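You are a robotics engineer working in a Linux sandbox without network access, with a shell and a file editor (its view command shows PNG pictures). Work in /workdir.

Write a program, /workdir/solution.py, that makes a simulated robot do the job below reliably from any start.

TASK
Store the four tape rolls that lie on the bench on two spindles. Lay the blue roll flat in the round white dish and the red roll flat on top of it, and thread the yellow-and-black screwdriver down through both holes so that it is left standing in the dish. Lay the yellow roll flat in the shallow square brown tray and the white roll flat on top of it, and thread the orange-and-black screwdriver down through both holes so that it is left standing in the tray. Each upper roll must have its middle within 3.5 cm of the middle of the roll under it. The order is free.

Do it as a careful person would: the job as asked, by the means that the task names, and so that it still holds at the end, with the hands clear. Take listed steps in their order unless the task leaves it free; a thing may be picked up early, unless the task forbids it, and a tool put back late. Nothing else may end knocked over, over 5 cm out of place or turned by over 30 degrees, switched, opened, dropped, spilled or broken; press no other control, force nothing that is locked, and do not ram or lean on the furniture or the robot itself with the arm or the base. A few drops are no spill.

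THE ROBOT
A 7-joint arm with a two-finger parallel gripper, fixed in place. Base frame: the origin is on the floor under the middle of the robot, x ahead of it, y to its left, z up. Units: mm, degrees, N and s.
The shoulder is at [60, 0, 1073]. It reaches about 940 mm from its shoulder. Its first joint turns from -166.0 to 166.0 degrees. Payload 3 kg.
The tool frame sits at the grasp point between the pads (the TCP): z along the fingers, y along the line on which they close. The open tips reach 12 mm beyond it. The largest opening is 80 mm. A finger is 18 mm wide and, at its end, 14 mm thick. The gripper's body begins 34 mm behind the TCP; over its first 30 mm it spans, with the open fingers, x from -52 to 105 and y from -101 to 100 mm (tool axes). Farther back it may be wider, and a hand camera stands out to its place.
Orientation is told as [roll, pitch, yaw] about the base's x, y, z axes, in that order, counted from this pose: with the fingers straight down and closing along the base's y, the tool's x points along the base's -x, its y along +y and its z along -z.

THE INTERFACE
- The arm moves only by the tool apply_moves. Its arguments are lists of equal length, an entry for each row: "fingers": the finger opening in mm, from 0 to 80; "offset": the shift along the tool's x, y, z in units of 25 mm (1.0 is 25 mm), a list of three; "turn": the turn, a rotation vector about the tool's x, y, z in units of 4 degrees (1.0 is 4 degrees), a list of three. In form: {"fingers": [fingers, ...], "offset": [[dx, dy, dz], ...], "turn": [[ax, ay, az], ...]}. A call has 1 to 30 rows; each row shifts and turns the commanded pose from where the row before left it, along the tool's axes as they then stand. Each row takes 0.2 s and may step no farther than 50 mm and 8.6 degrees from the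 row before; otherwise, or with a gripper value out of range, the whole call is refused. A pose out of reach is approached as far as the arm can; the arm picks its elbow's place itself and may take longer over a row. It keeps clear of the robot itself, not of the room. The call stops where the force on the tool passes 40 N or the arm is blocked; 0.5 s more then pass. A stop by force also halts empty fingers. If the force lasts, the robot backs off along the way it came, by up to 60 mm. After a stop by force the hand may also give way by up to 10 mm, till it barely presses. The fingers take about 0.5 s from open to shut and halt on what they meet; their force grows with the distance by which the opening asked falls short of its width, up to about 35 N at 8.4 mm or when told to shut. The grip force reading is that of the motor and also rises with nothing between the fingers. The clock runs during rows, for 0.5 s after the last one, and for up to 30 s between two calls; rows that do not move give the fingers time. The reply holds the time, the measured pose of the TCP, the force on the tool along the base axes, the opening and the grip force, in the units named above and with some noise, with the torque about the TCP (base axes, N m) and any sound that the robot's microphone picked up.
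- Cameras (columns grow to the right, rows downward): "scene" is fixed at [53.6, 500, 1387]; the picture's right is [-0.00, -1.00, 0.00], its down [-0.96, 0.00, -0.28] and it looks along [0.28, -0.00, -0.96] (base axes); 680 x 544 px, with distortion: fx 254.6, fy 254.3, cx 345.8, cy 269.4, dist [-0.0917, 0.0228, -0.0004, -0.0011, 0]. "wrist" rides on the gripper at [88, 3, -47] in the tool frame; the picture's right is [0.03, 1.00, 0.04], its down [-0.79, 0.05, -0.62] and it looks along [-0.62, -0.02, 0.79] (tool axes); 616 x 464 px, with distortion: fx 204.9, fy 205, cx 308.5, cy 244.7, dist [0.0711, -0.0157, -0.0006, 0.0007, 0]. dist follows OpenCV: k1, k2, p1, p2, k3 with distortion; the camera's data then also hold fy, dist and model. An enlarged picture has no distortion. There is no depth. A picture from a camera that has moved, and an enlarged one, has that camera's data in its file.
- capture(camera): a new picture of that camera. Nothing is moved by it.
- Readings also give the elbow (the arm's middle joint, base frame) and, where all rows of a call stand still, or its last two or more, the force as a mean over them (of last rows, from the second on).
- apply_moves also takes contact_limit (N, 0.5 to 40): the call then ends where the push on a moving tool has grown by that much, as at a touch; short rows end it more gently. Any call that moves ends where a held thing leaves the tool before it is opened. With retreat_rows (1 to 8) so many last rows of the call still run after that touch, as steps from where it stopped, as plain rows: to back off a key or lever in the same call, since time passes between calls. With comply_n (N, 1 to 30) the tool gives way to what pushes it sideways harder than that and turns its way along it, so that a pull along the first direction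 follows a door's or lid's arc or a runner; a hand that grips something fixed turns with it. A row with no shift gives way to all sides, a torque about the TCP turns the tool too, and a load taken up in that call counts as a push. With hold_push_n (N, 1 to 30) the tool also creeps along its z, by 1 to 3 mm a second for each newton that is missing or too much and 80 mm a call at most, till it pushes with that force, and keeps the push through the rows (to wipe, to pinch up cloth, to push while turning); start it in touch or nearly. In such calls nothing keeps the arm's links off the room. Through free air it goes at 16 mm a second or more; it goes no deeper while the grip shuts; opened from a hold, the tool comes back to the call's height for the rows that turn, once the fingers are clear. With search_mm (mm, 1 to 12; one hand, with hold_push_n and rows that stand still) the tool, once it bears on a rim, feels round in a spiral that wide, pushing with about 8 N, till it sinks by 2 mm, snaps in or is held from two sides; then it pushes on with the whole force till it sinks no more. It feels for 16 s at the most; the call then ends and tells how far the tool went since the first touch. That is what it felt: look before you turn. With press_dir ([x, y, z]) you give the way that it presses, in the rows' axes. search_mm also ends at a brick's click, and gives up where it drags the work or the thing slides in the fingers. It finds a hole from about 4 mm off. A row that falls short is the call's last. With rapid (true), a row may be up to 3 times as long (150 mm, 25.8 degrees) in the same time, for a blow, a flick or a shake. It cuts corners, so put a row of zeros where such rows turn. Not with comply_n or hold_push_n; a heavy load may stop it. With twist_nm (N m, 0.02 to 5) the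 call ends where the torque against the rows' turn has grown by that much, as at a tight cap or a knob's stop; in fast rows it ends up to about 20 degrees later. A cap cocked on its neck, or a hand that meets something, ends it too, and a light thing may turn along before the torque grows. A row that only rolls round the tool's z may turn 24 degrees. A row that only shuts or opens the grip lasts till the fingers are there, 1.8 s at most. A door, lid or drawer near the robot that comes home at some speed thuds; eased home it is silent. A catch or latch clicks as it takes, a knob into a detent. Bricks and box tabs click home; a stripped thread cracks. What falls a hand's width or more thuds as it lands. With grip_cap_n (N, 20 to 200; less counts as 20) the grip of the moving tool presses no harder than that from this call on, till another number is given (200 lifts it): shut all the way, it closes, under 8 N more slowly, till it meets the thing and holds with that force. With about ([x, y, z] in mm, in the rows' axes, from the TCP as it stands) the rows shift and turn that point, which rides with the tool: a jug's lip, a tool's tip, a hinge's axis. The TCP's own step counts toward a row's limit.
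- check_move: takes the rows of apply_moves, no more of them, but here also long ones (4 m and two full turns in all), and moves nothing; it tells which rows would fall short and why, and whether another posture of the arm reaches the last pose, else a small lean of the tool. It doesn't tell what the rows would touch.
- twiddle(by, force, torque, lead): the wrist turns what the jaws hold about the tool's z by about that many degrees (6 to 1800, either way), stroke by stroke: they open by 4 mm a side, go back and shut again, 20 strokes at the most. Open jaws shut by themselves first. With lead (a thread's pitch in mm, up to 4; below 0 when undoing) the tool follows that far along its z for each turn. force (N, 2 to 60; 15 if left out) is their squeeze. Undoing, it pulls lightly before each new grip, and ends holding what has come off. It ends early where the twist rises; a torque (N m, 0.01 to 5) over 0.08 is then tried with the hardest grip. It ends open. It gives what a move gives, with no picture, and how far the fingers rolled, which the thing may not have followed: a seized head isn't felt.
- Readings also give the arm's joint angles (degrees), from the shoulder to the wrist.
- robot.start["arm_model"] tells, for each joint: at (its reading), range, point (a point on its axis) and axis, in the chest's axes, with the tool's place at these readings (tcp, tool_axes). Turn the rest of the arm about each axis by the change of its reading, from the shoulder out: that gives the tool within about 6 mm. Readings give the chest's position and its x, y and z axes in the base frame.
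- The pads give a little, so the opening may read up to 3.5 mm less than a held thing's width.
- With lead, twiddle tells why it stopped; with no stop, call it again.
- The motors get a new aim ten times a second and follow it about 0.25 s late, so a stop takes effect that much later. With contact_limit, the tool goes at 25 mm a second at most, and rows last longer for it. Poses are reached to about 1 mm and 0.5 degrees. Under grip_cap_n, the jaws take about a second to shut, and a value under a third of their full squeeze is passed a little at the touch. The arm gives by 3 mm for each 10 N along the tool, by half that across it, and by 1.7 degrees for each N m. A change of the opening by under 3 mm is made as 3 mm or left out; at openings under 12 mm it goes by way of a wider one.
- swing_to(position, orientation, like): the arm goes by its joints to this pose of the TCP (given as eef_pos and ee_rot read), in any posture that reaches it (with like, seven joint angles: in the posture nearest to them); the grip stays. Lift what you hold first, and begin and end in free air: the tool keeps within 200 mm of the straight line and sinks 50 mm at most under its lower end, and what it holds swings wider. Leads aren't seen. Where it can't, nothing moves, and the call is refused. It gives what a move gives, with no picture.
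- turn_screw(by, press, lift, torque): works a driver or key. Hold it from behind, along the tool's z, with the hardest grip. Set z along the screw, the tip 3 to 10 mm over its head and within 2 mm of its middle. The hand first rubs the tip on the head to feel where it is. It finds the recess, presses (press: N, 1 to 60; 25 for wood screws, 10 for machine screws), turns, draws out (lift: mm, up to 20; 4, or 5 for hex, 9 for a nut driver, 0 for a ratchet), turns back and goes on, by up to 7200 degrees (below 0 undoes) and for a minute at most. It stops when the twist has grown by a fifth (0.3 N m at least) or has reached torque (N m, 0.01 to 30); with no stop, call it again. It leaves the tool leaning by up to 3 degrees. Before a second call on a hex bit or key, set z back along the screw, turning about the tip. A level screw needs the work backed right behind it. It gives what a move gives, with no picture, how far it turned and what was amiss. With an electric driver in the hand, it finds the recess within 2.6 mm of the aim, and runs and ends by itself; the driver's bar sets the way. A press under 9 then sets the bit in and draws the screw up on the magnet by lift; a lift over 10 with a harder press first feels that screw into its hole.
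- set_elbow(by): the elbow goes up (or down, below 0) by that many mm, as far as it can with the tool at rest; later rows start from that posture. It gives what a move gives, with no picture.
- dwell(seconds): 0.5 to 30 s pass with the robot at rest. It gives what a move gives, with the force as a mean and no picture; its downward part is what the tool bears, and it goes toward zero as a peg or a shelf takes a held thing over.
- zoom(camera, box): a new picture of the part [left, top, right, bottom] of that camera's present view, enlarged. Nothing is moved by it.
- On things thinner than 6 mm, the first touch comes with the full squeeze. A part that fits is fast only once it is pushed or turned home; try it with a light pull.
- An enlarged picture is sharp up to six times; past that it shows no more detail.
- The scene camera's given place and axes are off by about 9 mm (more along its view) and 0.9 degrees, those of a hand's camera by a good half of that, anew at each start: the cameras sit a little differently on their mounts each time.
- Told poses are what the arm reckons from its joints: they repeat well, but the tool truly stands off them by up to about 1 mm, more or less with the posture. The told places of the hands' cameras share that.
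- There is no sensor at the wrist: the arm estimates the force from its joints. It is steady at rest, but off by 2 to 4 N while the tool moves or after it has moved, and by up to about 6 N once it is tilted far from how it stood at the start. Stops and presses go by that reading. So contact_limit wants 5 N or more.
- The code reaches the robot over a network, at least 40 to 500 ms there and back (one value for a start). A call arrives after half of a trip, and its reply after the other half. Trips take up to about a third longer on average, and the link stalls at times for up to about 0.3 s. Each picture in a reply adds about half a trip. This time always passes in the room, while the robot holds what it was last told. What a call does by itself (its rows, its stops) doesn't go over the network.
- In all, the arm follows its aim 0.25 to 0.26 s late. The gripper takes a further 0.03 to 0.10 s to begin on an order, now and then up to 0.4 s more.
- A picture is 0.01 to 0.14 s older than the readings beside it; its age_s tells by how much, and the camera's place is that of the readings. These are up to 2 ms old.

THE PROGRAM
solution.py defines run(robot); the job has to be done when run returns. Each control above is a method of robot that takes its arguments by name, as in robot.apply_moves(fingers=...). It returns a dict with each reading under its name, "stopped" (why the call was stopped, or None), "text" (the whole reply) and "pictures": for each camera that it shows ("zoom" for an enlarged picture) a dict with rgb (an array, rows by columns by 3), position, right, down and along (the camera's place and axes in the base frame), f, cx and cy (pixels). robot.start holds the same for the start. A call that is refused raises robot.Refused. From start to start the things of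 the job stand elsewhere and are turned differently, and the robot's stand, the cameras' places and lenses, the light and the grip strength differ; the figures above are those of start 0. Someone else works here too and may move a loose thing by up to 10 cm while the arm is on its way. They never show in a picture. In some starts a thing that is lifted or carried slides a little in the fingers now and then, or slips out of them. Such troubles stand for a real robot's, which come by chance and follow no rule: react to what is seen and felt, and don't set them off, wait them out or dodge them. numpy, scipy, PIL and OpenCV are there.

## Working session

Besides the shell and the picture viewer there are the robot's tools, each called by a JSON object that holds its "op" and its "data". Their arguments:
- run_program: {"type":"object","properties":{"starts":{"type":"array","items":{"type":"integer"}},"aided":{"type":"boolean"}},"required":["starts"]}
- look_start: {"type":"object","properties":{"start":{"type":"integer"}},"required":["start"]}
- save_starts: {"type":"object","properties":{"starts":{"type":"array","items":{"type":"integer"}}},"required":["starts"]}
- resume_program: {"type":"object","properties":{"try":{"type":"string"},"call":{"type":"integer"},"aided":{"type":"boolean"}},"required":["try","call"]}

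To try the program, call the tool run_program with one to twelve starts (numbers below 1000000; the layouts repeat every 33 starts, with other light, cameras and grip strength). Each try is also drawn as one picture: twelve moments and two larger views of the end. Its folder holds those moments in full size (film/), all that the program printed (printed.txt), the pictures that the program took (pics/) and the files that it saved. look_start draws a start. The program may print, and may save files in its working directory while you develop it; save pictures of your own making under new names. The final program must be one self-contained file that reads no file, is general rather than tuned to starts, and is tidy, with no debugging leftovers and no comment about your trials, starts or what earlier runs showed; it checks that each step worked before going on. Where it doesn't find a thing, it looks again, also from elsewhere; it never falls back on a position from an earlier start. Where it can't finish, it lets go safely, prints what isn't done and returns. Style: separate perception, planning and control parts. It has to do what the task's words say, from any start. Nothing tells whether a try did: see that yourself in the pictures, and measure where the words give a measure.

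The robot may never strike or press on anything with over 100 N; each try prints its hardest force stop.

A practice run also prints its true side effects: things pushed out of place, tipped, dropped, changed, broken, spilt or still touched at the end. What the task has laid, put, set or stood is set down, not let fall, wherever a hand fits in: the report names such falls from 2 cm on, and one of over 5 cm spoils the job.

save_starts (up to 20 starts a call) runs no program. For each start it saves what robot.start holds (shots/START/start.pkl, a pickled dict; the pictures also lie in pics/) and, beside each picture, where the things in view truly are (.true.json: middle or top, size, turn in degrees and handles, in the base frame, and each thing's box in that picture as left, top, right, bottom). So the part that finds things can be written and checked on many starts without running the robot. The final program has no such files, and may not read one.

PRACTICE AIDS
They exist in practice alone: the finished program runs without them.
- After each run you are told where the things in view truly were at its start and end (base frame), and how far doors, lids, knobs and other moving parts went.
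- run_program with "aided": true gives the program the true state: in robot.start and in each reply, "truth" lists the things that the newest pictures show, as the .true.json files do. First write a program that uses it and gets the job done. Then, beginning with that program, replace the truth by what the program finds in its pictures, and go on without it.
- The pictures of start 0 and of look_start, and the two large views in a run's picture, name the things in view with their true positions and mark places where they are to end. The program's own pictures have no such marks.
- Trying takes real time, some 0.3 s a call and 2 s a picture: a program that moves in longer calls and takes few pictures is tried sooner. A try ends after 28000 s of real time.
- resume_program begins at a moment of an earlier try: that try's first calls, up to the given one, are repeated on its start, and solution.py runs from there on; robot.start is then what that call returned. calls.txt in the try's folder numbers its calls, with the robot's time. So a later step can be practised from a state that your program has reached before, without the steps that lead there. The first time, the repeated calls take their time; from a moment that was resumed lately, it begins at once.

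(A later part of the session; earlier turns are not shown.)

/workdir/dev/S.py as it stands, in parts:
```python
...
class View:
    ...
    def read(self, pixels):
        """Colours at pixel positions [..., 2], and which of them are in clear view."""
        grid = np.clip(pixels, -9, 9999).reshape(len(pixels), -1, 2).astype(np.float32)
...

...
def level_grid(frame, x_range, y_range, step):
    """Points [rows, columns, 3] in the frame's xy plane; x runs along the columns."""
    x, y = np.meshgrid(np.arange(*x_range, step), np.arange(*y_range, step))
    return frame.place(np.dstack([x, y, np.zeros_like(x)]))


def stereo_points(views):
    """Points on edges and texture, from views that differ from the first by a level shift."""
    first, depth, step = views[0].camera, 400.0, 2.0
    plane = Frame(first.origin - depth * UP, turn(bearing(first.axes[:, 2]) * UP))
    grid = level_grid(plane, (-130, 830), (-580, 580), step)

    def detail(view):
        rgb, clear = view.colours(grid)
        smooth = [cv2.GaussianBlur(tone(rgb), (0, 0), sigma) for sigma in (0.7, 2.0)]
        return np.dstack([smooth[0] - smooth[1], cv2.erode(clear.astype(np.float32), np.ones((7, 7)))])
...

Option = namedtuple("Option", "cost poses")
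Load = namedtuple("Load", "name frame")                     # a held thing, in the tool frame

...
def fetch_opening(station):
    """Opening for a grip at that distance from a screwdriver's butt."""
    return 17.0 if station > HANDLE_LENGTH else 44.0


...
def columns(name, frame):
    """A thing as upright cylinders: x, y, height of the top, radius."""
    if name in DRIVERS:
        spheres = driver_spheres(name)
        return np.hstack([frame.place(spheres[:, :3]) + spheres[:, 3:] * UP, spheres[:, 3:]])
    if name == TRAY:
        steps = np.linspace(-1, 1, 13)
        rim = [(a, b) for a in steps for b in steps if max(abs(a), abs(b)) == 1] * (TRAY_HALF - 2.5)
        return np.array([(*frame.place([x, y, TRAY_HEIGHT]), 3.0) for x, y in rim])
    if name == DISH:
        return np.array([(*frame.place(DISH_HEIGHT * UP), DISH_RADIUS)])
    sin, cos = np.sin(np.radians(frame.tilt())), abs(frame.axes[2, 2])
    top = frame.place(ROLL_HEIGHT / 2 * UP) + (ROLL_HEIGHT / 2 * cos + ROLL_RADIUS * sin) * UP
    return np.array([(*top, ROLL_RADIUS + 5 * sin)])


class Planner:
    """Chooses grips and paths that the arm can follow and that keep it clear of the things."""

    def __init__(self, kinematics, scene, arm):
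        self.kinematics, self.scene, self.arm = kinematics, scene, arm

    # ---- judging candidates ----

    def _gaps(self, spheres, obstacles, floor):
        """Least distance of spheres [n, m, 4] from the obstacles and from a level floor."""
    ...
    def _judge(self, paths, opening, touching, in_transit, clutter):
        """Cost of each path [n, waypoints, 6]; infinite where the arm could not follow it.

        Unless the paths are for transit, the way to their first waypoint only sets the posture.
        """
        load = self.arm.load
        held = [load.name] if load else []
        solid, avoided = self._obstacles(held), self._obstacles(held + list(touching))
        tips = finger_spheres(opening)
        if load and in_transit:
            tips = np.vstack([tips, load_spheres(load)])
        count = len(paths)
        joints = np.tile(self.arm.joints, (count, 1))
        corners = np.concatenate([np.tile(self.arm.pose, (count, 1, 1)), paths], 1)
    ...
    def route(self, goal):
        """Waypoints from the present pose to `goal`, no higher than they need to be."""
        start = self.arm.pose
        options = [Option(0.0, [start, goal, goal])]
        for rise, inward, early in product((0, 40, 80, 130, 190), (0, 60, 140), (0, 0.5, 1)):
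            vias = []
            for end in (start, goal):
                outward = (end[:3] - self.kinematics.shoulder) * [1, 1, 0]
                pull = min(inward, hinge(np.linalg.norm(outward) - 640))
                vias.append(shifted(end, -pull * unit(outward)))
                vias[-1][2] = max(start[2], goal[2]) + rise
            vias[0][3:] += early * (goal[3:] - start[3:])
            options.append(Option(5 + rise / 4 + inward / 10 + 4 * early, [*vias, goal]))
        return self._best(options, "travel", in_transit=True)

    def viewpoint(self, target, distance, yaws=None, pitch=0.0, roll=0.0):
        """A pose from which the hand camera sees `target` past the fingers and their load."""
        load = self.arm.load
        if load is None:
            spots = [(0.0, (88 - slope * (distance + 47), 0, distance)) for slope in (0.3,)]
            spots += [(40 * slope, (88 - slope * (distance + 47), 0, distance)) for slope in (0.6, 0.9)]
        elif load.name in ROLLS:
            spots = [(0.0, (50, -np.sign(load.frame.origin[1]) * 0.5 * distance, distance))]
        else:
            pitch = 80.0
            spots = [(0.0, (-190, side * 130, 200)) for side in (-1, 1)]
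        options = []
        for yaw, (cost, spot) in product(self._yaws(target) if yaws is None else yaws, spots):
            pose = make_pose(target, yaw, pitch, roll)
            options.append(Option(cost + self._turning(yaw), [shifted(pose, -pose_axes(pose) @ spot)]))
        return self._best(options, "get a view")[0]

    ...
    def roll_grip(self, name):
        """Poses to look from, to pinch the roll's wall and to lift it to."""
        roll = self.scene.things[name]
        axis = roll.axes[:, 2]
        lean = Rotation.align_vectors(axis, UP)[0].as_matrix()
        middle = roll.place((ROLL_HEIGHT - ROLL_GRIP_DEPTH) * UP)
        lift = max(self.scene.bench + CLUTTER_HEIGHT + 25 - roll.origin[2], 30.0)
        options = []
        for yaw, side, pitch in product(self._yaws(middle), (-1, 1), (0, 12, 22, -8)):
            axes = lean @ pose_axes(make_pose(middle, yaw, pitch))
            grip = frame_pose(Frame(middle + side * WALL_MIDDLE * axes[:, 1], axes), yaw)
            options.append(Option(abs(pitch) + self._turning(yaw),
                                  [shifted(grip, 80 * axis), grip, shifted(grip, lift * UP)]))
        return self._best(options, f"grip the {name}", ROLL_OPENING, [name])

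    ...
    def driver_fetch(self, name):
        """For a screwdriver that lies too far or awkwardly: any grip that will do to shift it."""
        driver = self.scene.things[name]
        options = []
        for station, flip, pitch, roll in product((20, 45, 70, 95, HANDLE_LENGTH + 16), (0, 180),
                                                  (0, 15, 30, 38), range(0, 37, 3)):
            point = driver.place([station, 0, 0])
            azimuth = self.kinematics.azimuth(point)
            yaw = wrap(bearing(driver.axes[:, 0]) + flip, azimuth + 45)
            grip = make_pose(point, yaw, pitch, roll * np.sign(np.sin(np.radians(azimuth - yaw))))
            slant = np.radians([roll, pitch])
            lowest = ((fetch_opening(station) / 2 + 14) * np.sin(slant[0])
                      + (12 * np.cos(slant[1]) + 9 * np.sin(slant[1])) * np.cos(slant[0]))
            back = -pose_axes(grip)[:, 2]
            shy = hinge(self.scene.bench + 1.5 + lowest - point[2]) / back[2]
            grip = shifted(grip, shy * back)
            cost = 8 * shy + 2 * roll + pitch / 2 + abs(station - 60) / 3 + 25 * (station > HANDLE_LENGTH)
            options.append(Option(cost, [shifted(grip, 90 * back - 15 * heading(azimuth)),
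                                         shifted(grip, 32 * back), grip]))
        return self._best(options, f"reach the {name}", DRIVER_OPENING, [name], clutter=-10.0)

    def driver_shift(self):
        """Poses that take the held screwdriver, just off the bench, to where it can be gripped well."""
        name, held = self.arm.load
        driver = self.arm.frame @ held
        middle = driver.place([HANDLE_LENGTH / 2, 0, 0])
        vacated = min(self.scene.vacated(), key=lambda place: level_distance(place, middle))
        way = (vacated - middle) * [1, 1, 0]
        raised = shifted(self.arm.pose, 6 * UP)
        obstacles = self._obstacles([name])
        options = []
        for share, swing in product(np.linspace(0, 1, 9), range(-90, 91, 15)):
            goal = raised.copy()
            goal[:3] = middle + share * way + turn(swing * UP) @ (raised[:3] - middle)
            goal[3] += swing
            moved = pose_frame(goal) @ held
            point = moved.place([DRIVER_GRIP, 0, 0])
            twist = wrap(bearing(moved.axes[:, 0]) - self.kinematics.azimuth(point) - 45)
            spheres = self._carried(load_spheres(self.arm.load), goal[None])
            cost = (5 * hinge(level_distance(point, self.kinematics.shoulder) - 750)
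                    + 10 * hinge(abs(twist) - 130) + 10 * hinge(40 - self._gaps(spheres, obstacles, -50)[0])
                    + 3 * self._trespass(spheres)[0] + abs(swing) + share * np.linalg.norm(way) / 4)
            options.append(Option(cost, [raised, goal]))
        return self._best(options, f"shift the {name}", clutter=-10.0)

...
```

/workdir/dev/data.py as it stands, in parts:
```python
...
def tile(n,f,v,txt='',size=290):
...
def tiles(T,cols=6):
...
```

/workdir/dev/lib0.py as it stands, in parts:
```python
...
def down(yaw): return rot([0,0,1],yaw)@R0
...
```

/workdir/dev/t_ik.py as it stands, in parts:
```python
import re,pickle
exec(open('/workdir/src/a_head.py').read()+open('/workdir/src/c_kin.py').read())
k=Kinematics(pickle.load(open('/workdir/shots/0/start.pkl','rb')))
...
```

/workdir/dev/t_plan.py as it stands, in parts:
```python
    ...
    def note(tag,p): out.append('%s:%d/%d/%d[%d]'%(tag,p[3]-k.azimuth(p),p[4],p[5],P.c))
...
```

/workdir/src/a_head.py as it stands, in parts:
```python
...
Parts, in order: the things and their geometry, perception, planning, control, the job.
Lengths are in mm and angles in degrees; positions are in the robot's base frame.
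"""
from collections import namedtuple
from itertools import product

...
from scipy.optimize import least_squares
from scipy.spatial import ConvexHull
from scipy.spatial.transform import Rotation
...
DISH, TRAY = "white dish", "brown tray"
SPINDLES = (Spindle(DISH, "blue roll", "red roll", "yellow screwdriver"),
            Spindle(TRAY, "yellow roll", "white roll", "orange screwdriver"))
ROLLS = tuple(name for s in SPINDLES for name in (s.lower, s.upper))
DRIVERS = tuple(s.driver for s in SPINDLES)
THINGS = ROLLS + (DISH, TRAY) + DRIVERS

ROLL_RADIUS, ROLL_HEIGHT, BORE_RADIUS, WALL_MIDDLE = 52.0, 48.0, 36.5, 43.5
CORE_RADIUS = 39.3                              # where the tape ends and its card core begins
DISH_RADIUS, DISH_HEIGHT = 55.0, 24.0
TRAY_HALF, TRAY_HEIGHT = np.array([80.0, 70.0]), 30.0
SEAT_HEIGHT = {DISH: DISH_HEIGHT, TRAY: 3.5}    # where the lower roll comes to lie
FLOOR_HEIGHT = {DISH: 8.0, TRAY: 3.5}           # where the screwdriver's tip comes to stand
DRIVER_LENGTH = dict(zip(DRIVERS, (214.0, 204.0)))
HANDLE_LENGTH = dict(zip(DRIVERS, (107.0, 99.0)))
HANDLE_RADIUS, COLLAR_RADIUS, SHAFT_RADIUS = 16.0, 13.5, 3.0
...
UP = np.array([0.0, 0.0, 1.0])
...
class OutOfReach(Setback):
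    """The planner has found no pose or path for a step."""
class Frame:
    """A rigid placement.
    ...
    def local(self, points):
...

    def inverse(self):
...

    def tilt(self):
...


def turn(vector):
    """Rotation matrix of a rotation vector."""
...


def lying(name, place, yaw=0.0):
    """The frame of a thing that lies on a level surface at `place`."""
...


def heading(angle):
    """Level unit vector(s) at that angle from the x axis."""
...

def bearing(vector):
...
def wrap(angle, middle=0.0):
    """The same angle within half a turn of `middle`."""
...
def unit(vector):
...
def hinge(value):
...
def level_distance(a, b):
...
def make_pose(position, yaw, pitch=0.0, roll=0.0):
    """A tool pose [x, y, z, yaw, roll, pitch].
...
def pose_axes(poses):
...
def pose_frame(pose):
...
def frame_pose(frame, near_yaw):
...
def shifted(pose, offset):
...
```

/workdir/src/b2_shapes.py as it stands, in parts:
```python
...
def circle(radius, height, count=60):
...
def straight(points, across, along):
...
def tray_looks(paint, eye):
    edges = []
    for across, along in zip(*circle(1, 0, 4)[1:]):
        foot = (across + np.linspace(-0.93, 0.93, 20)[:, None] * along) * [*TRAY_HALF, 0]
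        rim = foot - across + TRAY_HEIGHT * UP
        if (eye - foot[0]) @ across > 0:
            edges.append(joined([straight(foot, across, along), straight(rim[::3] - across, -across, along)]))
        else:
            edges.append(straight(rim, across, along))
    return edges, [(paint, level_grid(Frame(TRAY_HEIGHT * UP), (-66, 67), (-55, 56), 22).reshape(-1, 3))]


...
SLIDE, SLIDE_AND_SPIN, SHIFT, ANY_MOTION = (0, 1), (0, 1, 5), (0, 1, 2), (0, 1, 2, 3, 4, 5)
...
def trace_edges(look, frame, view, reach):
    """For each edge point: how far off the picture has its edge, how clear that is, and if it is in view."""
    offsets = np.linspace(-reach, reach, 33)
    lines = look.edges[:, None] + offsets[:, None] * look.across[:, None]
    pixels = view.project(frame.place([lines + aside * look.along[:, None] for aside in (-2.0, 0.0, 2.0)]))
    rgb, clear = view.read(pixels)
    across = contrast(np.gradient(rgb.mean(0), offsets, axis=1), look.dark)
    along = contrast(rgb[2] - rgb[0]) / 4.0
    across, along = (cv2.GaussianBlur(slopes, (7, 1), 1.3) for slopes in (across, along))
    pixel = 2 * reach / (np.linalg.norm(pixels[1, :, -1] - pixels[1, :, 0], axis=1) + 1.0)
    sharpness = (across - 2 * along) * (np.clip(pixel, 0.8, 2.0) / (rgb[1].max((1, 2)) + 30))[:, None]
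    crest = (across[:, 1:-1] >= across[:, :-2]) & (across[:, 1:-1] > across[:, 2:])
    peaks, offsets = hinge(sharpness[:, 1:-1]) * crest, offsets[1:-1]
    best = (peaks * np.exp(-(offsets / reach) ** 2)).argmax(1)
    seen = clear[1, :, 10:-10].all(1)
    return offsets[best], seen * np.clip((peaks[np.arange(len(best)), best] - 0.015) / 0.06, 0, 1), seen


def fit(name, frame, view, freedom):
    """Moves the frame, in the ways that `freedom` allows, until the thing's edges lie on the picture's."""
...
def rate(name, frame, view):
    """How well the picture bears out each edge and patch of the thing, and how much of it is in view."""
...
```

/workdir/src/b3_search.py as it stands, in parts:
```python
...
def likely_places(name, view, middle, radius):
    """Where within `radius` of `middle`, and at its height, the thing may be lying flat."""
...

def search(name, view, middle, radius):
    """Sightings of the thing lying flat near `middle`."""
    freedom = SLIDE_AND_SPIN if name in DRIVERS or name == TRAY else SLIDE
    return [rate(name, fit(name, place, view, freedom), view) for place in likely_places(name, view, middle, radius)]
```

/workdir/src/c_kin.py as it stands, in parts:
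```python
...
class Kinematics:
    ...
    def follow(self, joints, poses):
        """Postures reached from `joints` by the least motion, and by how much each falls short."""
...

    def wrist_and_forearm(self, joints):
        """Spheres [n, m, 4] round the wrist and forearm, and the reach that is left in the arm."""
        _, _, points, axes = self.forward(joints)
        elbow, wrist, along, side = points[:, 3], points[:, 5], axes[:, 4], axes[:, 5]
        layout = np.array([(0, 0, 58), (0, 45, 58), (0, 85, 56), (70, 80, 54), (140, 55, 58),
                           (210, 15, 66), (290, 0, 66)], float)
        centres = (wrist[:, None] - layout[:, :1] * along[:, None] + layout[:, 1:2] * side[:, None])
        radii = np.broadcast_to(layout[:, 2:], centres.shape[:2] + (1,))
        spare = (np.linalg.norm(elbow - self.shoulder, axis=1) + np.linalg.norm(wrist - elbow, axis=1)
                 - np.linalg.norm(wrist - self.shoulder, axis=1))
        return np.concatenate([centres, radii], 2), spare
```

View /workdir/view/s.png

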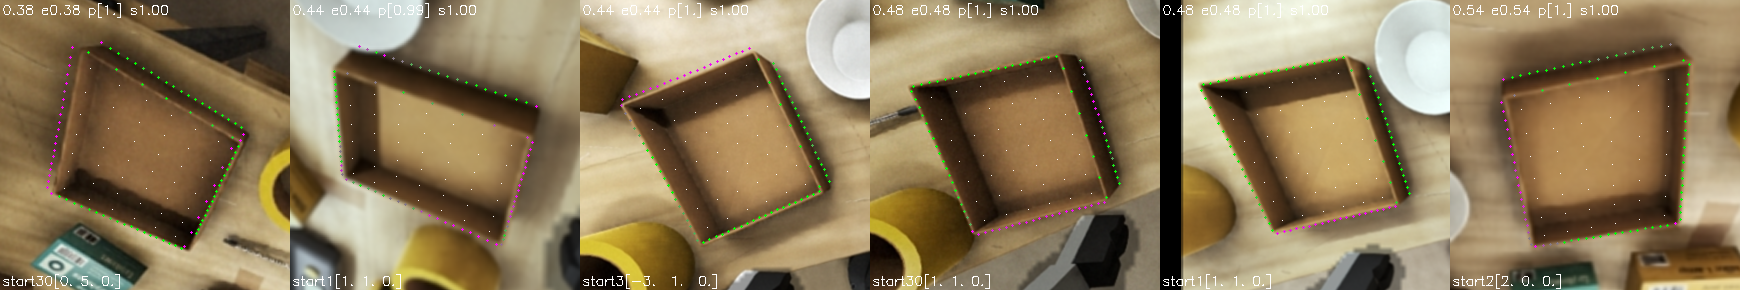

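```bash
cd /workdir
python3 - <<'E'
s=open('/workdir/src/a_head.py').read()
s=s.replace("CORE_RADIUS = 39.3                              # where the tape ends and its card core begins","CORE_RADIUS = 38.2                              # of the card core's upper edge")
s=s.replace("from scipy.spatial import ConvexHull","from scipy.spatial import cKDTree").replace("from collections import namedtuple\n","from collections import Counter, namedtuple\nfrom copy import copy\n")
s=s.replace("THINGS = ROLLS + (DISH, TRAY) + DRIVERS\n","THINGS = ROLLS + (DISH, TRAY) + DRIVERS\nSPINDLE_OF = {name: s for s in SPINDLES for name in s}\nBELOW = {name: under for s in SPINDLES for under, name in zip(s, s[1:])}\n")
s=s.replace("SEAT_HEIGHT = {DISH: DISH_HEIGHT, TRAY: 3.5}    # where the lower roll comes to lie\n","SEAT_HEIGHT = {DISH: DISH_HEIGHT, TRAY: 3.5, **dict.fromkeys(ROLLS, ROLL_HEIGHT)}   # of a roll laid on it\n")
open('/workdir/src/a_head.py','w').write(s)
s=open('/workdir/src/b2_shapes.py').read()
s=s.replace("rim = foot - across + TRAY_HEIGHT * UP","rim = foot + TRAY_HEIGHT * UP").replace("straight(rim[::3] - across, -across, along)","straight(rim[::3], -across, along)").replace("edges.append(straight(rim, across, along))","edges.append(straight(rim - TRAY_WALL * across, across, along))")
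s=s.replace('''    pixels = view.project(frame.place([lines + aside * look.along[:, None] for aside in (-2.0, 0.0, 2.0)]))
    rgb, clear = view.read(pixels)
''','''    rgb, clear = view.colours(frame.place([lines + aside * look.along[:, None] for aside in (-2.0, 0.0, 2.0)]))
''').replace('''    pixel = 2 * reach / (np.linalg.norm(pixels[1, :, -1] - pixels[1, :, 0], axis=1) + 1.0)
''','''    first, last = (view.project(frame.place(lines[:, end])) for end in (0, -1))
    pixel = 2 * reach / (np.linalg.norm(last - first, axis=1) + 1.0)
''')
open('/workdir/src/b2_shapes.py','w').write(s)
s=open('/workdir/src/a_head.py').read()
s=s.replace("TRAY_HALF, TRAY_HEIGHT = np.array([80.0, 70.0]), 30.0","TRAY_HALF, TRAY_HEIGHT, TRAY_WALL = np.array([79.7, 69.7]), 30.0, 2.6").replace("DISH_RADIUS, DISH_HEIGHT = 55.0","DISH_RADIUS, DISH_HEIGHT = 54.5")
open('/workdir/src/a_head.py','w').write(s)
E
cat > src/b1_view.py <<'E'
# ======================================================================================
# Perception
# ======================================================================================

# A picture of the hand camera, and the corners of each convex body that the hand held before it.
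Shot = namedtuple("Shot", "picture screens")


class View:
    """A shot made ready for measuring; `mount` corrects the told place of its camera."""

    def __init__(self, shot, mount):
        picture = shot.picture
        axes = np.column_stack([picture["right"], picture["down"], picture["along"]])
        self.told = Frame(picture["position"], Rotation.from_matrix(axes).as_matrix())
        self.camera = self.told @ mount
        self.focus = np.array([picture["f"], picture.get("fy", picture["f"])])
        self.centre = np.array([picture["cx"], picture["cy"]]) - 0.5
        self.distortion = np.array(picture.get("dist", np.zeros(5)), float)
        self.rgb = cv2.GaussianBlur(np.asarray(picture["rgb"], np.float32), (0, 0), 0.6)
        self.clear = np.pad(np.ones(np.subtract(self.rgb.shape[:2], 4), np.float32), 2)
        self.lowest = -np.inf
        self._hide(shot.screens)

    def _hide(self, screens):
        for corners in screens:
            pixels = np.clip(self.project(corners), -9999, 9999).astype(np.int32)
            cv2.fillConvexPoly(self.clear, cv2.convexHull(pixels), 0.0)

    def without(self, screens=(), lowest=-np.inf):
        """The same view, less what further screens hide and what lies under a height."""
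        view = copy(self)
        view.clear, view.lowest = self.clear.copy(), lowest
        view._hide(screens)
        return view

    def project(self, points):
        x, y, depth = np.moveaxis(self.camera.local(points), -1, 0)
        x, y = x / np.maximum(depth, 1.0), y / np.maximum(depth, 1.0)
        k1, k2, p1, p2, k3 = self.distortion
        square = np.minimum(x * x + y * y, 4.0)
        factor = 1 + square * (k1 + square * (k2 + square * k3)) + np.clip(2 * (p1 * y + p2 * x), -0.1, 0.1)
        return np.stack([x * factor + p2 * square, y * factor + p1 * square], -1) * self.focus + self.centre

    def colours(self, points):
        """The colours in the direction of points [..., 3], and which of them are in clear view."""
        shape = points.shape[:-1]
        pixels = np.clip(self.project(points), -9, 9999).reshape(len(points), -1, 2).astype(np.float32)
        rgb = cv2.remap(self.rgb, pixels, None, cv2.INTER_LINEAR, borderMode=cv2.BORDER_REPLICATE)
        clear = cv2.remap(self.clear, pixels, None, cv2.INTER_LINEAR) > 0.99
        return rgb.reshape(*shape, 3), clear.reshape(shape) & (points[..., 2] > self.lowest)


def level_grid(frame, x_range, y_range, step):
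    """Points [rows, columns, 3] in the frame's xy plane; x runs along the columns."""
    x, y = np.meshgrid(np.arange(*x_range, step), np.arange(*y_range, step))
    return frame.place(np.dstack([x, y, np.zeros_like(x)]))


# ---- depth from a moving camera ----

def fine_detail(view, grid):
    """The view's detail on a grid, free of exposure and soft shadows; a fourth channel tells what is in view."""
    rgb, clear = view.colours(grid)
    fine, coarse = (cv2.GaussianBlur(np.log(rgb + 18.0), (0, 0), sigma) for sigma in (0.7, 2.0))
    return np.dstack([fine - coarse, cv2.erode(clear.astype(np.float32), np.ones((7, 7)))])


def local_energy(detail):
    return cv2.GaussianBlur(cv2.transform(detail * detail, np.float32([[1, 1, 1, 0]])), (0, 0), 2.0)


def stereo_points(views):
    """Points on edges and texture, from views that differ from the first by a level shift."""
    camera, depth, step = views[0].camera, 400.0, 2.0
    plane = Frame(camera.origin - depth * UP, turn(bearing(camera.axes[:, 2]) * UP))
    grid = level_grid(plane, (-80, 900), (-660, 660), step)
    reference, *others = (fine_detail(view, grid) for view in views)
    energy = local_energy(reference)
    baselines = [((view.camera.origin - camera.origin) @ plane.axes)[:2] / step for view in views[1:]]
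    pace = 0.6 / np.linalg.norm(baselines[0])
    scales = np.arange(0.6, 2.7, pace)                      # the plane's depth over a point's
    costs = np.zeros((len(scales), *energy.shape), np.float32)
    for (cost, scale), (other, baseline) in product(zip(costs, scales), zip(others, baselines)):
        moved = cv2.warpAffine(other, np.column_stack([np.eye(2), (scale - 1) * baseline]), energy.shape[::-1])
        mismatch = local_energy(moved - reference) / (energy + local_energy(moved) + 1e-6)
        cost += np.where(moved[..., 3] > 0.99, mismatch, 0.4) / len(others)
    best = costs[1:-1].argmin(0).astype(np.int16) + 1
    before, least, after = (np.take_along_axis(costs, best[None] + k, 0)[0] for k in (-1, 0, 1))
    costs[np.abs(np.arange(len(costs), dtype=np.int16)[:, None, None] - best) <= 5] = np.inf
    sure = ((reference[..., 3] > 0.99) & (least < np.minimum(before, after)) & (least < 0.3)
            & (costs.min(0) > 1.3 * least + 0.05))
    sure = cv2.filterSpeckles(np.where(sure, best, -9).astype(np.int16), -9, 40, 1)[0] > 0
    scale = scales[best[sure]] + pace * (before - after)[sure] / (before + after - 2 * least)[sure] / 2
    return camera.origin + (grid[sure] - camera.origin) / scale[:, None]


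def commonest_height(points):
    heights = np.sort(points[:, 2])
    ends = np.searchsorted(heights, heights + 12.0)
    first = np.argmax(ends - np.arange(len(heights)))
    return float(np.median(heights[first:ends[first]]))


def thinned(points, cell, least):
    """The middles of the cells that hold at least that many points."""
    cells, counts = np.unique(np.floor(points / cell), axis=0, return_counts=True)
    return (cells[counts >= least] + 0.5) * cell


def obstacle_points(points):
    """The points thinned out, less stray ones, and with the gaps between neighbours bridged."""
    points = thinned(points, 10.0, 6)
    points = points[cKDTree(points).query_ball_point(points, 45.0, return_length=True) >= 7]
    pairs = cKDTree(points).query_pairs(140.0, output_type="ndarray")
    return np.vstack([points, thinned(points[pairs].mean(1), 10.0, 4)])


E
cat > src/b4_scene.py <<'E'
# ---- calibration ----

def calibrate(marks, bench):
    """The hand camera's true mount and the bench's height.

    Each mark is the name of a round thing, a view, and where that view puts the middle of its rim.
    """
    landmarks, rays = [], []
    for name, view, point in marks:
        near = [k for k, (other, place) in enumerate(landmarks) if other == name and level_distance(place, point) < 32]
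        rays.append((near[0] if near else len(landmarks), SEAT_HEIGHT[name], view.told, unit(view.camera.local(point))))
        if not near:
            landmarks.append((name, point))

    def misses(x):
        mount, places = Frame(x[:3], turn(x[3:6])), x[7:].reshape(-1, 2)
        return np.concatenate([x[:3] / 15, x[3:6] / 1.3, [(x[6] - bench) / 40]]
                              + [np.cross(ray, (told @ mount).local([*places[k], x[6] + height]))
                                 for k, height, told, ray in rays])

    x = np.concatenate([np.zeros(6), [bench], *(place[:2] for _, place in landmarks)])
    for loss in ("soft_l1", "cauchy"):
        x = least_squares(misses, x, loss=loss, f_scale=0.8).x
    note('calib', len(marks), x[:7].round(2), np.percentile(abs(misses(x)[7:]), [50, 90, 100]).round(2))  #DEV
    return Frame(x[:3], turn(x[3:6])), float(x[6])


# ---- what is known of the bench ----

CREDIBLE = 0.25             # the least score at which a thing counts as seen
CLUTTER_HEIGHT = 45.0       # allowed for anywhere on the bench; what is much taller is mapped


def roll_corners(frame, margin=2.0):
    return frame.place(np.vstack([circle(ROLL_RADIUS + margin, height, 24)[0]
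                                  for height in (-margin, ROLL_HEIGHT + margin)]))


def middle_of(name, frame):
    """The point of a thing to look at."""
    return frame.place([HANDLE_LENGTH[name] * 0.8, 0, 0] if name in DRIVERS else SEAT_HEIGHT[name] * UP)


def displacement(name, before, after):
    """How far the part of the thing that has gone farthest lies from where it was."""
    if name in DRIVERS:
        ends = np.outer([0, HANDLE_LENGTH[name]], heading(0.0))
        return float(np.linalg.norm(before.place(ends) - after.place(ends), axis=1).max())
    return float(np.linalg.norm(middle_of(name, before) - middle_of(name, after)))


def merit(sighting):
    return sighting.score * min(sighting.seen / 0.75, 1.0) ** 2


class Scene:
    """Where the bench, the things of the job and the tall obstacles have been seen."""

    def __init__(self, fixed_camera, bench):
        self.mount = Frame(0 * UP)
        self.bench = bench
        self.things = {}
        self.last_seen = {}                     # of things that have been picked up or lost from sight
        self.roomy_places = []                  # where the rolls lay at first
        self.fixtures = fixed_camera + 20.0 * np.array(list(product((-1, 1), repeat=3)))
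        self.tall = cKDTree(self.fixtures)

    def view(self, shot):
        return View(shot, self.mount)

    def map_obstacles(self, points):
        tall = obstacle_points(points[points[:, 2] > self.bench + CLUTTER_HEIGHT + 25])
        self.tall = cKDTree(np.vstack([self.fixtures, tall]))

    def forget(self, name, hint=None):
        frame = self.things.pop(name, None)
        self.last_seen[name] = hint or frame or self.last_seen.get(name)

    def seat(self, name):
        """Where the middle of a roll's underside belongs."""
        return middle_of(BELOW[name], self.things[BELOW[name]])

    def bore(self, name):
        """For a screwdriver: the middle of the floor inside its rolls, and of their upper rim."""
        spindle = SPINDLE_OF[name]
        floor = np.append(self.things[spindle.lower].origin[:2], self.bench + FLOOR_HEIGHT[spindle.holder])
        return floor, middle_of(spindle.upper, self.things[spindle.upper])

    def in_place(self, name):
        """Whether the thing, and all that belongs under it, is where the job wants it."""
        if name not in self.things or name not in BELOW:
            return name in self.things
        if not self.in_place(BELOW[name]):
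            return False
        frame = self.things[name]
        if name in ROLLS:
            offset = frame.origin - self.seat(name)
            return (np.hypot(*offset[:2]) < (12 if BELOW[name] == DISH else 28) and abs(offset[2]) < 8
                    and frame.tilt() < 7)
        floor, rim = self.bore(name)
        tip = frame.place([DRIVER_LENGTH[name], 0, 0])
        return (level_distance(tip, floor) < BORE_RADIUS and abs(tip[2] - floor[2]) < 15
                and np.hypot(*frame.local(rim)[1:]) < BORE_RADIUS + 5 and -frame.axes[2, 0] > np.cos(np.radians(28)))

    def lying_on(self, name):
        """The things that lie or stand on this one, from the top down."""
        if name in DRIVERS or name not in self.things:
            return []
        middle = middle_of(name, self.things[name])
        others = {other: middle_of(other, frame) for other, frame in self.things.items()}
        return sorted((other for other, place in others.items()
                       if level_distance(place, middle) < 70 and place[2] > middle[2] + 25),
                      key=lambda other: -others[other][2])

    def _level(self, name, place):
        """The height nearest to `place` at which the thing could be lying flat."""
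        levels = np.zeros(1)
        if name in ROLLS:
            in_tray = TRAY in self.things and level_distance(place, self.things[TRAY].origin) < 35
            levels = np.add.outer([SEAT_HEIGHT[TRAY] * in_tray, DISH_HEIGHT], [0, ROLL_HEIGHT]).ravel()
        return self.bench + levels[np.argmin(np.abs(self.bench + levels - place[2]))]

    def _settled(self, name, frame, view):
        """The thing fitted from that frame on: lying flat, unless the picture clearly shows otherwise."""
        free = rate(name, fit(name, frame, view, ANY_MOTION if name in BELOW else SLIDE_AND_SPIN), view)
        eye, middle = view.camera.origin, middle_of(name, free.frame)
        flat = lying(name, self._level(name, free.frame.origin) * UP, bearing(free.frame.axes[:, 0]))
        wanted = middle_of(name, flat)
        flat.origin += eye + (middle - eye) * (wanted[2] - eye[2]) / (middle[2] - eye[2]) - wanted
        flat = rate(name, fit(name, flat, view, SLIDE_AND_SPIN), view)
        return free if free.seen > 0.6 and free.score > 1.25 * flat.score + 0.05 else flat

    def _search(self, name, view, middle, radius):
        levels = (0.0, DISH_HEIGHT, ROLL_HEIGHT, DISH_HEIGHT + ROLL_HEIGHT) if name in ROLLS else (0.0,)
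        rough = [sighting for level in levels
                 for sighting in search(name, view, np.append(middle[:2], self.bench + level), radius)]
        sightings = [self._settled(name, sighting.frame, view) for sighting in sorted(rough, key=merit)[-3:]]
        if name in DRIVERS and self.in_place(BELOW[name]) and level_distance(middle, self.bore(name)[1]) < radius:
            sightings.append(search_standing(name, view, *self.bore(name)))
        return max(sightings, key=merit, default=None)

    def update(self, name, view, middle=None, radius=130.0):
        """Looks for the thing where it was, then round `middle`; returns whether it has been seen."""
        before = self.things.get(name)
        view = view.without([roll_corners(self.things[other]) for other in self.lying_on(name) if other in ROLLS])
        if middle is None:
            middle = middle_of(name, before or self.last_seen[name])
        best = self._search(name, view, middle, radius)
        if best and merit(best) < CREDIBLE:
            best = None
        if before:
            again = rate(name, fit(name, before, view, SLIDE_AND_SPIN), view)
            note(' again', name, round(again.score, 2), round(again.seen, 2), round(displacement(name, before, again.frame), 1), 'best', best and (round(best.score, 2), round(best.seen, 2)))  #DEV
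            if (again.seen > 0.2 and again.score > CREDIBLE and displacement(name, before, again.frame) < 5
                    and not (best and merit(best) > 0.8 * again.score)):
                best = again
        if best:
            self._put(name, best.frame)
        note_seen(name, best)  #DEV
        return bool(best)

    def _put(self, name, frame):
        """A roll that has been moved and still lies as high has taken along what bears it."""
        before = self.things.get(name)
        if name in ROLLS and self.in_place(name) and BELOW[name] != TRAY:
            shift = frame.origin - before.origin
            if np.hypot(*shift[:2]) > 22 and abs(shift[2]) < 5 and frame.tilt() < 7:
                self._put(BELOW[name], Frame(shift * [1, 1, 0]) @ self.things[BELOW[name]])
        self.things[name] = frame


E
python3 - <<'E'
s=open('/workdir/src/b3_search.py').read()
a=s.index('def search(')
s=s[:a]+'''def search(name, view, middle, radius):
    """Sightings of the thing lying flat near `middle`."""
    return [rate(name, fit(name, place, view, SLIDE_AND_SPIN), view)
            for place in likely_places(name, view, middle, radius)]


def leaning(name, tip, rim, toward):
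    """The frame of a screwdriver that stands on `tip` and leans on one side of the bore round `rim`."""
    axis = rim + (BORE_RADIUS - SHAFT_RADIUS) * heading(toward) - tip
    if np.linalg.norm(axis) > DRIVER_LENGTH[name] - HANDLE_LENGTH[name]:
        axis -= (COLLAR_RADIUS - SHAFT_RADIUS) / unit(axis)[2] * heading(toward)
    axis = unit(axis)
    axes = turn(bearing(-axis) * UP) @ turn([0, np.degrees(np.arcsin(axis[2])), 0])
    return Frame(tip + DRIVER_LENGTH[name] * axis, axes)


def search_standing(name, view, floor, rim):
    """The best sighting of a screwdriver that stands in a bore."""
    view = view.without(lowest=rim[2] + 3)

    def sighting(stance):
        tip = np.append(stance[:2], 0) / max(np.hypot(*stance[:2]) / BORE_RADIUS, 1)
        return rate(name, leaning(name, floor + tip, rim, stance[2]), view)

    stances = [np.append(out * heading(toward + aside)[:2], toward) for toward in np.arange(0, 360, 15.0)
               for out, aside in ((0, 0), (14, 0), (-16, 0), (-33, 0), (-22, 55), (-22, -55))]
    stance = max(stances, key=lambda stance: sighting(stance).score)
    for pace in (7.0, 5.0, 3.0, 2.0):
        stance = max(stance + pace * np.array(list(product((-1, 0, 1), repeat=3))),
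                     key=lambda stance: sighting(stance).score)
    return rate(name, fit(name, sighting(stance).frame, view, SLIDE), view)


'''
open('/workdir/src/b3_search.py','w').write(s)
E
cat > src/d_plan.py <<'E'
HAND_SPHERES = np.array(                                    # x, y, z, radius in the tool frame
    [(0, y, -52, 18) for y in np.linspace(-84, 84, 8)]
    + [(0, y, -72, 32) for y in np.linspace(-71, 71, 5)]
    + [(-37, y, -53, 16) for y in (-25, 0, 25)]
    + [(100, 0, -60, 25), (65, 0, -90, 18)]                 # camera and bracket
    + [(0, 0, -125, 52), (0, 50, -130, 40), (0, -50, -130, 40), (0, 0, -190, 54), (0, 0, -250, 54)],
    float)

ROLL_GRIP_DEPTH = 14.0      # of the TCP under a roll's upper face
DRIVER_GRIP = 37.0          # of the TCP from a screwdriver's butt
DRIVER_LEAN = 14.0          # the most that a screwdriver is meant to lean when it is let go
ROLL_OPENING, ROLL_RELEASE, DRIVER_OPENING, DRIVER_RELEASE = 38.0, 27.0, 48.0, 62.0

Option = namedtuple("Option", "cost poses")
Load = namedtuple("Load", "name frame")                     # a held thing, in the tool frame


def finger_spheres(opening):
    return np.array([(0, side * (opening / 2 + out), z, radius) for side in (-1, 1)
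                     for out, z, radius in ((6, 3, 9), (9, -11, 11), (12, -25, 14))], float)


def fetch_opening(name, station):
    """Opening for a grip at that distance from a screwdriver's butt."""
    return 17.0 if station > HANDLE_LENGTH[name] else 44.0


def thing_spheres(name, frame):
    """A roll or a screwdriver as spheres."""
    if name in DRIVERS:
        handle = HANDLE_LENGTH[name]
        stations = np.append(np.linspace(15, handle - 10, 6), np.linspace(handle + 12, DRIVER_LENGTH[name] - 3, 6))
        middles, radii = np.outer(stations, heading(0.0)), np.repeat([HANDLE_RADIUS + 1, SHAFT_RADIUS + 1], 6)
    else:
        middles = np.vstack([circle(ROLL_RADIUS - 7, height, 12)[0] for height in (8, ROLL_HEIGHT - 8)])
        radii = np.full(len(middles), 8.0)
    return np.column_stack([frame.place(middles), radii])


def columns(name, frame):
    """A thing as upright cylinders: x, y, height of the top, radius."""
    if name in DRIVERS:
        spheres = thing_spheres(name, frame)
        return spheres + spheres[:, 3:] * [0, 0, 1, 0]
    if name == TRAY:
        steps = np.linspace(-1, 1, 13)
        rim = [(a, b) for a in steps for b in steps if max(abs(a), abs(b)) == 1] * (TRAY_HALF - 2.5)
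        return np.array([(*frame.place([x, y, TRAY_HEIGHT]), 3.0) for x, y in rim])
    if name == DISH:
        return np.array([(*frame.place(DISH_HEIGHT * UP), DISH_RADIUS)])
    sin, cos = np.sin(np.radians(frame.tilt())), abs(frame.axes[2, 2])
    top = frame.place(ROLL_HEIGHT / 2 * UP) + (ROLL_HEIGHT / 2 * cos + ROLL_RADIUS * sin) * UP
    return np.array([(*top, ROLL_RADIUS + 5 * sin)])


def carried(spheres, poses):
    """Spheres of the tool frame at each of the poses."""
    middles = spheres[:, :3] @ pose_axes(poses).transpose(0, 2, 1) + poses[:, None, :3]
    return np.concatenate([middles, np.broadcast_to(spheres[:, 3:], (*middles.shape[:2], 1))], 2)


class Planner:
    """Chooses grips and paths that the arm can follow and that keep it clear of the things."""

    def __init__(self, kinematics, scene, arm):
        self.kinematics, self.scene, self.arm = kinematics, scene, arm

    # ---- judging candidates ----

    def _gaps(self, spheres, obstacles, floor):
        """Least distance of spheres [n, m, 4] from upright cylinders and from a level over the bench."""
        gaps = (spheres[..., 2] - spheres[..., 3]).min(1) - self.scene.bench - floor
        if len(obstacles):
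            offset = np.float32(spheres[:, :, None, :3]) - np.float32(obstacles[:, :3])
            beside, above = np.hypot(offset[..., 0], offset[..., 1]) - np.float32(obstacles[:, 3]), offset[..., 2]
            distance = np.hypot(hinge(beside), hinge(above)) + np.minimum(np.maximum(beside, above), 0)
            gaps = np.minimum(gaps, (distance.min(2) - spheres[..., 3]).min(1))
        return gaps

    def _tall_gaps(self, spheres):
        distances = self.scene.tall.query(spheres[..., :3], eps=0.05, distance_upper_bound=170.0)[0]
        return (np.minimum(distances, 999.0) - spheres[..., 3]).min(1)

    def _obstacles(self, without=()):
        parts = [columns(name, frame) for name, frame in self.scene.things.items() if name not in without]
        return np.vstack(parts) if parts else np.zeros((0, 4))

    def _judge(self, paths, opening=None, touching=(), in_transit=False, clutter=CLUTTER_HEIGHT):
        """Cost of each path [n, waypoints, 6]; infinite where the arm could not follow it.

        Fingers and load may come near the things named in `touching`. Unless the paths are for
        transit, the way to their first waypoint only sets the arm's posture.
        """
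        solid, avoided = self._obstacles(), self._obstacles(touching)
        tips = finger_spheres(self.arm.width if opening is None else opening)
        if self.arm.load:
            tips = np.vstack([tips, thing_spheres(*self.arm.load)])

        def clearances(poses, links):
            body, ends = np.concatenate([carried(HAND_SPHERES, poses), links], 1), carried(tips, poses)
            return np.array([self._gaps(body, solid, clutter),
                             self._gaps(ends, avoided, clutter if in_transit else -30.0),
                             self._tall_gaps(np.concatenate([body, ends], 1))])

        least = np.array([[-6.0], [-6.0], [-20.0]])
        if in_transit:
            links = self.kinematics.wrist_and_forearm(self.arm.joints[None])[0]
            least = np.minimum(least, clearances(self.arm.pose[None], links) - 1)
        joints = np.tile(self.arm.joints, (len(paths), 1))
        corners = np.concatenate([np.tile(self.arm.pose, (len(paths), 1, 1)), paths], 1)
        worst, summed = np.zeros((2, len(paths)))
        for leg in range(paths.shape[1]):
            start, change = corners[:, leg], corners[:, leg + 1] - corners[:, leg]
            lengths = np.maximum(np.linalg.norm(change[:, :3], axis=1), 2.4 * np.abs(change[:, 3:]).max(1))
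            steps = int(lengths.max() / 35) + 1
            for step in range(1, steps + 1):
                poses = start + change * step / steps
                joints, short = self.kinematics.follow(joints, poses)
                if not (in_transit or leg or step == steps):
                    continue
                links, spare = self.kinematics.wrist_and_forearm(joints)
                body, ends, tall = gaps = clearances(poses, links)
                cost = (3 * hinge(35 - body) + 30 * hinge(5 - body)
                        + 4 * hinge((25 if in_transit else 15) - ends) + 30 * hinge(2 - ends)
                        + 0.5 * hinge(100 - tall) + 4 * hinge(40 - tall) + 20 * hinge(10 - tall)
                        + 3 * hinge(20 - self.kinematics.room(joints)) + 4 * hinge(15 - spare))
                summed += cost * lengths / steps / 300
                worst = np.maximum(worst, np.where((short < 1.5) & (gaps > least).all(0), cost, np.inf))
        return worst + summed

    def _best(self, options, purpose, limit=np.inf, **conditions):
        paths = np.array([option.poses for option in options])
        costs = self._judge(paths, **conditions) + [option.cost for option in options]
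        note_plan(self, purpose, costs, paths)  #DEV
        if not costs.min() < limit:
            raise OutOfReach(f"there is no clear way to {purpose}")
        return paths[np.argmin(costs)]

    def _yaws(self, point, step=15.0):
        return np.round(self.kinematics.azimuth(point) / step) * step + np.arange(-120.0, 211.0, step)

    def _turning(self, pose):
        return np.abs(pose[3:] - self.arm.pose[3:]).sum() / 12

    # ---- paths and viewpoints ----

    def route(self, goal):
        """Waypoints from the present pose to `goal`, no higher than they need to be."""
        start, shoulder = self.arm.pose, self.kinematics.shoulder
        direct = np.array([[goal]])
        if self._judge(direct, in_transit=True)[0] < 10:
            return direct[0]
        options = [Option(0.0, [start, goal, goal])]
        for rise, inward, (early, late) in product((0, 30, 70, 120, 190), (0, 60, 140, 240),
                                                   ((0, 1), (0.5, 1), (1, 1), (0, 0.5))):
            vias = []
            for end, share in ((start, early), (goal, late)):
                pull = min(inward, hinge(level_distance(end, shoulder) - 400))
                position = end[:3] - pull * heading(self.kinematics.azimuth(end))
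                position[2] = max(start[2], goal[2]) + rise
                vias.append(np.append(position, start[3:] + share * (goal[3:] - start[3:])))
            options.append(Option(5 + rise / 4 + inward / 10 + 4 * (early + 1 - late), [*vias, goal]))
        return self._best(options, "travel", in_transit=True)

    def station(self, azimuth):
        """Poses high over the bench: one to survey it from, and three beside that one for depth."""
        options = []
        for radius, aside in product((505, 460, 410, 360), (0, -7, 7)):
            yaw = azimuth + aside
            first = make_pose(self.kinematics.shoulder + radius * heading(yaw) + 140 * UP, yaw, -3.0)
            options.append(Option((505 - radius) / 2 + 2 * abs(aside),
                                  [first] + [shifted(first, 45 * heading(yaw + way)) for way in (-60, 0, 60)]))
        return self._best(options, "survey the bench")

    def viewpoint(self, target, distance, yaws=None, pitches=(0.0,), roll=0.0, limit=np.inf):
        """A pose from which the hand camera sees `target` past the fingers and their load."""
        load, aside = self.arm.load, 0.0
        if load and load.name in ROLLS:
            aside = -0.4 * distance * np.sign(load.frame.origin[1])
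        options = []
        for yaw, pitch, slope, farther in product(self._yaws(target) if yaws is None else yaws, pitches,
                                                  (0.2, 0.45) if load else (0.45, 0.7), (0, 70)):
            pose = make_pose(target, yaw, pitch, roll)
            pose[:3] -= pose_axes(pose) @ [88 - slope * (distance + farther + 47), aside, distance + farther]
            cost = self._turning(pose) + np.linalg.norm(pose[:3] - self.arm.pose[:3]) / 20 + farther / 3
            options.append(Option(cost + abs(pitch - pitches[0]), [pose]))
        return self._best(options, "get a view", limit)[0]

    # ---- rolls ----

    def _pinches(self, roll):
        """Paths [yaw, kind of grip] from a pose to look from down to a pinch of the roll's wall."""
        axis = roll.axes[:, 2]
        lean = Rotation.align_vectors(axis, UP)[0].as_matrix()
        middle = roll.place((ROLL_HEIGHT - ROLL_GRIP_DEPTH) * UP)
        yaws, paths = self._yaws(middle), []
        for yaw, side, pitch in product(yaws, (-1, 1), (0, 12, 24, -8, -14)):
            axes = lean @ pose_axes(make_pose(middle, yaw, pitch))
            grip = frame_pose(Frame(middle + side * WALL_MIDDLE * axes[:, 1], axes), yaw)
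            paths.append([shifted(grip, 36 * axis - 45 * axes[:, 2]), shifted(grip, 36 * axis), grip])
        return np.reshape(paths, (len(yaws), -1, 3, 6))

    def roll_grip(self, name):
        """Poses to look from, to pause just over the roll and to pinch it, such that it can be set down too."""
        paths = self._pinches(self.scene.things[name])
        later = np.zeros(paths.shape[1])
        if BELOW[name] in self.scene.things:
            onward = self._pinches(Frame(self.scene.seat(name)))
            costs = self._judge(onward.reshape(-1, 3, 6), ROLL_RELEASE, THINGS).reshape(onward.shape[:2])
            later = np.minimum(costs.min(0), 2000) + np.abs(onward[0, :, 0, 5])
        options = [Option(cost + self._turning(path[0]), path) for row in paths for cost, path in zip(later, row)]
        return self._best(options, f"grip the {name}", opening=ROLL_OPENING, touching=[name])

    def flat_pose(self, place, yaw):
        """The pose near that yaw at which the held thing lies flat on a surface at `place`."""
        name, held = self.arm.load
        rest = lying(name, 0 * UP)
        base = held @ rest.inverse() @ Frame(middle_of(name, rest) * [1, 1, 0])
        axes = pose_axes(make_pose(place, yaw))
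        axes = Rotation.align_vectors(UP, axes @ base.axes[:, 2])[0].as_matrix() @ axes
        return frame_pose(Frame(place - axes @ base.origin, axes), yaw)

    def set_down(self, places, touching=()):
        """Poses over the best of the places, with the held thing lying there, and withdrawn from it."""
        options = []
        for place in places:
            hover = max(self.scene.bench + CLUTTER_HEIGHT + 25 - place[2], 40.0)
            for yaw in self._yaws(place, 10.0):
                pose = self.flat_pose(place, yaw)
                options.append(Option(self._turning(pose), [shifted(pose, hover * UP), pose, shifted(pose, 80 * UP)]))
        return self._best(options, f"set the {self.arm.load.name} down", opening=self.arm.width + 11, touching=touching)

    # ---- screwdrivers ----

    def driver_grip(self, name):
        """Poses to look from, to pause just over the handle, and to grip it with the camera at its butt."""
        driver = self.scene.things[name]
        point = driver.place([DRIVER_GRIP, 0, 0])
        yaw = wrap(bearing(driver.axes[:, 0]), self.kinematics.azimuth(point) + 45)
        slope = -np.degrees(np.arcsin(driver.axes[2, 0]))
        options = []
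        for pitch, roll, inward in product((0, -4, 4), (0, 4, -4, 8, -8), (0, 20)):
            grip = make_pose(point, yaw, slope + pitch, roll)
            back = -pose_axes(grip)[:, 2]
            grip = shifted(grip, (2 + abs(roll) / 4) * back)
            look = shifted(grip, 95 * back - inward * heading(self.kinematics.azimuth(point)))
            options.append(Option(4 * abs(pitch) + 4 * abs(roll) + inward / 2, [look, shifted(grip, 35 * back), grip]))
        return self._best(options, f"grip the {name}", opening=DRIVER_OPENING, touching=[name])

    def driver_fetch(self, name):
        """For a screwdriver that lies too far or awkwardly: any grip that will do to shift it."""
        driver, handle = self.scene.things[name], HANDLE_LENGTH[name]
        options = []
        for station, flip, pitch, roll in product((22, 42, 60, handle - 14, handle + 16), (0, 180),
                                                  (0, 15, 30, 38), range(0, 37, 3)):
            point = driver.place([station, 0, 0])
            azimuth = self.kinematics.azimuth(point)
            yaw = wrap(bearing(driver.axes[:, 0]) + flip, azimuth + 45)
            grip = make_pose(point, yaw, pitch, roll * np.sign(np.sin(np.radians(azimuth - yaw))))
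            slant = np.radians([roll, pitch])
            lowest = ((fetch_opening(name, station) / 2 + 14) * np.sin(slant[0])
                      + (12 * np.cos(slant[1]) + 9 * np.sin(slant[1])) * np.cos(slant[0]))
            back = -pose_axes(grip)[:, 2]
            shy = hinge(self.scene.bench + 1.5 + lowest - point[2]) / back[2]
            grip = shifted(grip, shy * back)
            cost = 8 * shy + 2 * roll + pitch / 2 + abs(station - 55) / 3 + 25 * (station > handle)
            options.append(Option(cost, [shifted(grip, 90 * back - 15 * heading(azimuth)),
                                         shifted(grip, 32 * back), grip]))
        return self._best(options, f"reach the {name}", opening=DRIVER_OPENING, touching=[name], clutter=-10.0)

    def driver_shift(self):
        """Poses that take the held screwdriver, just off the bench, to where it can be gripped well."""
        name, held = self.arm.load
        middle = middle_of(name, self.arm.frame @ held)
        way = (min(self.scene.roomy_places, key=lambda place: level_distance(place, middle)) - middle) * [1, 1, 0]
        raised = shifted(self.arm.pose, 6 * UP)
        obstacles = self._obstacles()
        options = []
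        for share, swing in product(np.linspace(0, 1, 9), range(-90, 91, 15)):
            goal = raised.copy()
            goal[:3] = middle + share * way + turn(swing * UP) @ (raised[:3] - middle)
            goal[3] += swing
            moved = pose_frame(goal) @ held
            point = moved.place([DRIVER_GRIP, 0, 0])
            twist = wrap(bearing(moved.axes[:, 0]) - self.kinematics.azimuth(point) - 45)
            gap = self._gaps(thing_spheres(name, moved)[None], obstacles, -50)[0]
            cost = (5 * hinge(level_distance(point, self.kinematics.shoulder) - 750) + 10 * hinge(abs(twist) - 130)
                    + 10 * hinge(40 - gap) + abs(swing) + share * np.linalg.norm(way) / 4)
            options.append(Option(cost, [raised, goal]))
        return self._best(options, f"shift the {name}", clutter=-10.0)

    def driver_pose(self, tip, yaw, lean, toward):
        """The pose near that yaw at which the held screwdriver stands on `tip` and leans that way."""
        name, held = self.arm.load
        axes = pose_axes(make_pose(tip, yaw, 90.0))
        wanted = -np.sin(np.radians(lean)) * heading(toward) - np.cos(np.radians(lean)) * UP
        axes = Rotation.align_vectors(wanted, axes @ held.axes[:, 0])[0].as_matrix() @ axes
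        return frame_pose(Frame(tip - axes @ held.place([DRIVER_LENGTH[name], 0, 0]), axes), yaw)

    def threading(self):
        """Poses with the tip over the bore and on its floor, leant to the rim, withdrawn, and raised."""
        name = self.arm.load.name
        floor, rim = self.scene.bore(name)
        depth = rim[2] - floor[2]
        thickness = COLLAR_RADIUS if depth > DRIVER_LENGTH[name] - HANDLE_LENGTH[name] else SHAFT_RADIUS
        options = []
        for yaw, aside in product(self._yaws(floor, 10.0), (0, -50, 50, -90, 90)):
            toward = yaw + 180 + aside
            play = BORE_RADIUS - thickness - 0.5 + (rim - floor) @ heading(toward)
            lean = min(np.degrees(np.arctan(play / depth)), DRIVER_LEAN)
            tip = floor + (play - depth * np.tan(np.radians(lean))) * heading(toward)
            over = self.driver_pose(rim + 25 * UP, yaw, 4.0, toward)
            standing, leant = (self.driver_pose(tip, yaw, angle, toward) for angle in (4.0, lean))
            withdrawn = shifted(leant, 40 * heading(yaw) + 25 * UP)
            options.append(Option(self._turning(over) + abs(aside) / 4,
                                  [over, standing, leant, withdrawn, shifted(withdrawn, 70 * UP)]))
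        return self._best(options, f"thread the {name}", opening=DRIVER_RELEASE, touching=SPINDLE_OF[name])


E
python3 - <<'E'
s=open('/workdir/src/c_kin.py').read()
s=s.replace('''    def wrist_and_forearm''','''    def room(self, joints):
        """How far each posture is from the nearest end of a joint's range, the straight elbow aside."""
        room = np.abs(joints[..., None] - self.limits)
        room[:, 3, 0] = np.inf
        return room.min((1, 2))

    def wrist_and_forearm''')
open('/workdir/src/c_kin.py','w').write(s.rstrip('\n')+'\n\n\n')
E
```

```text
(no output)
```

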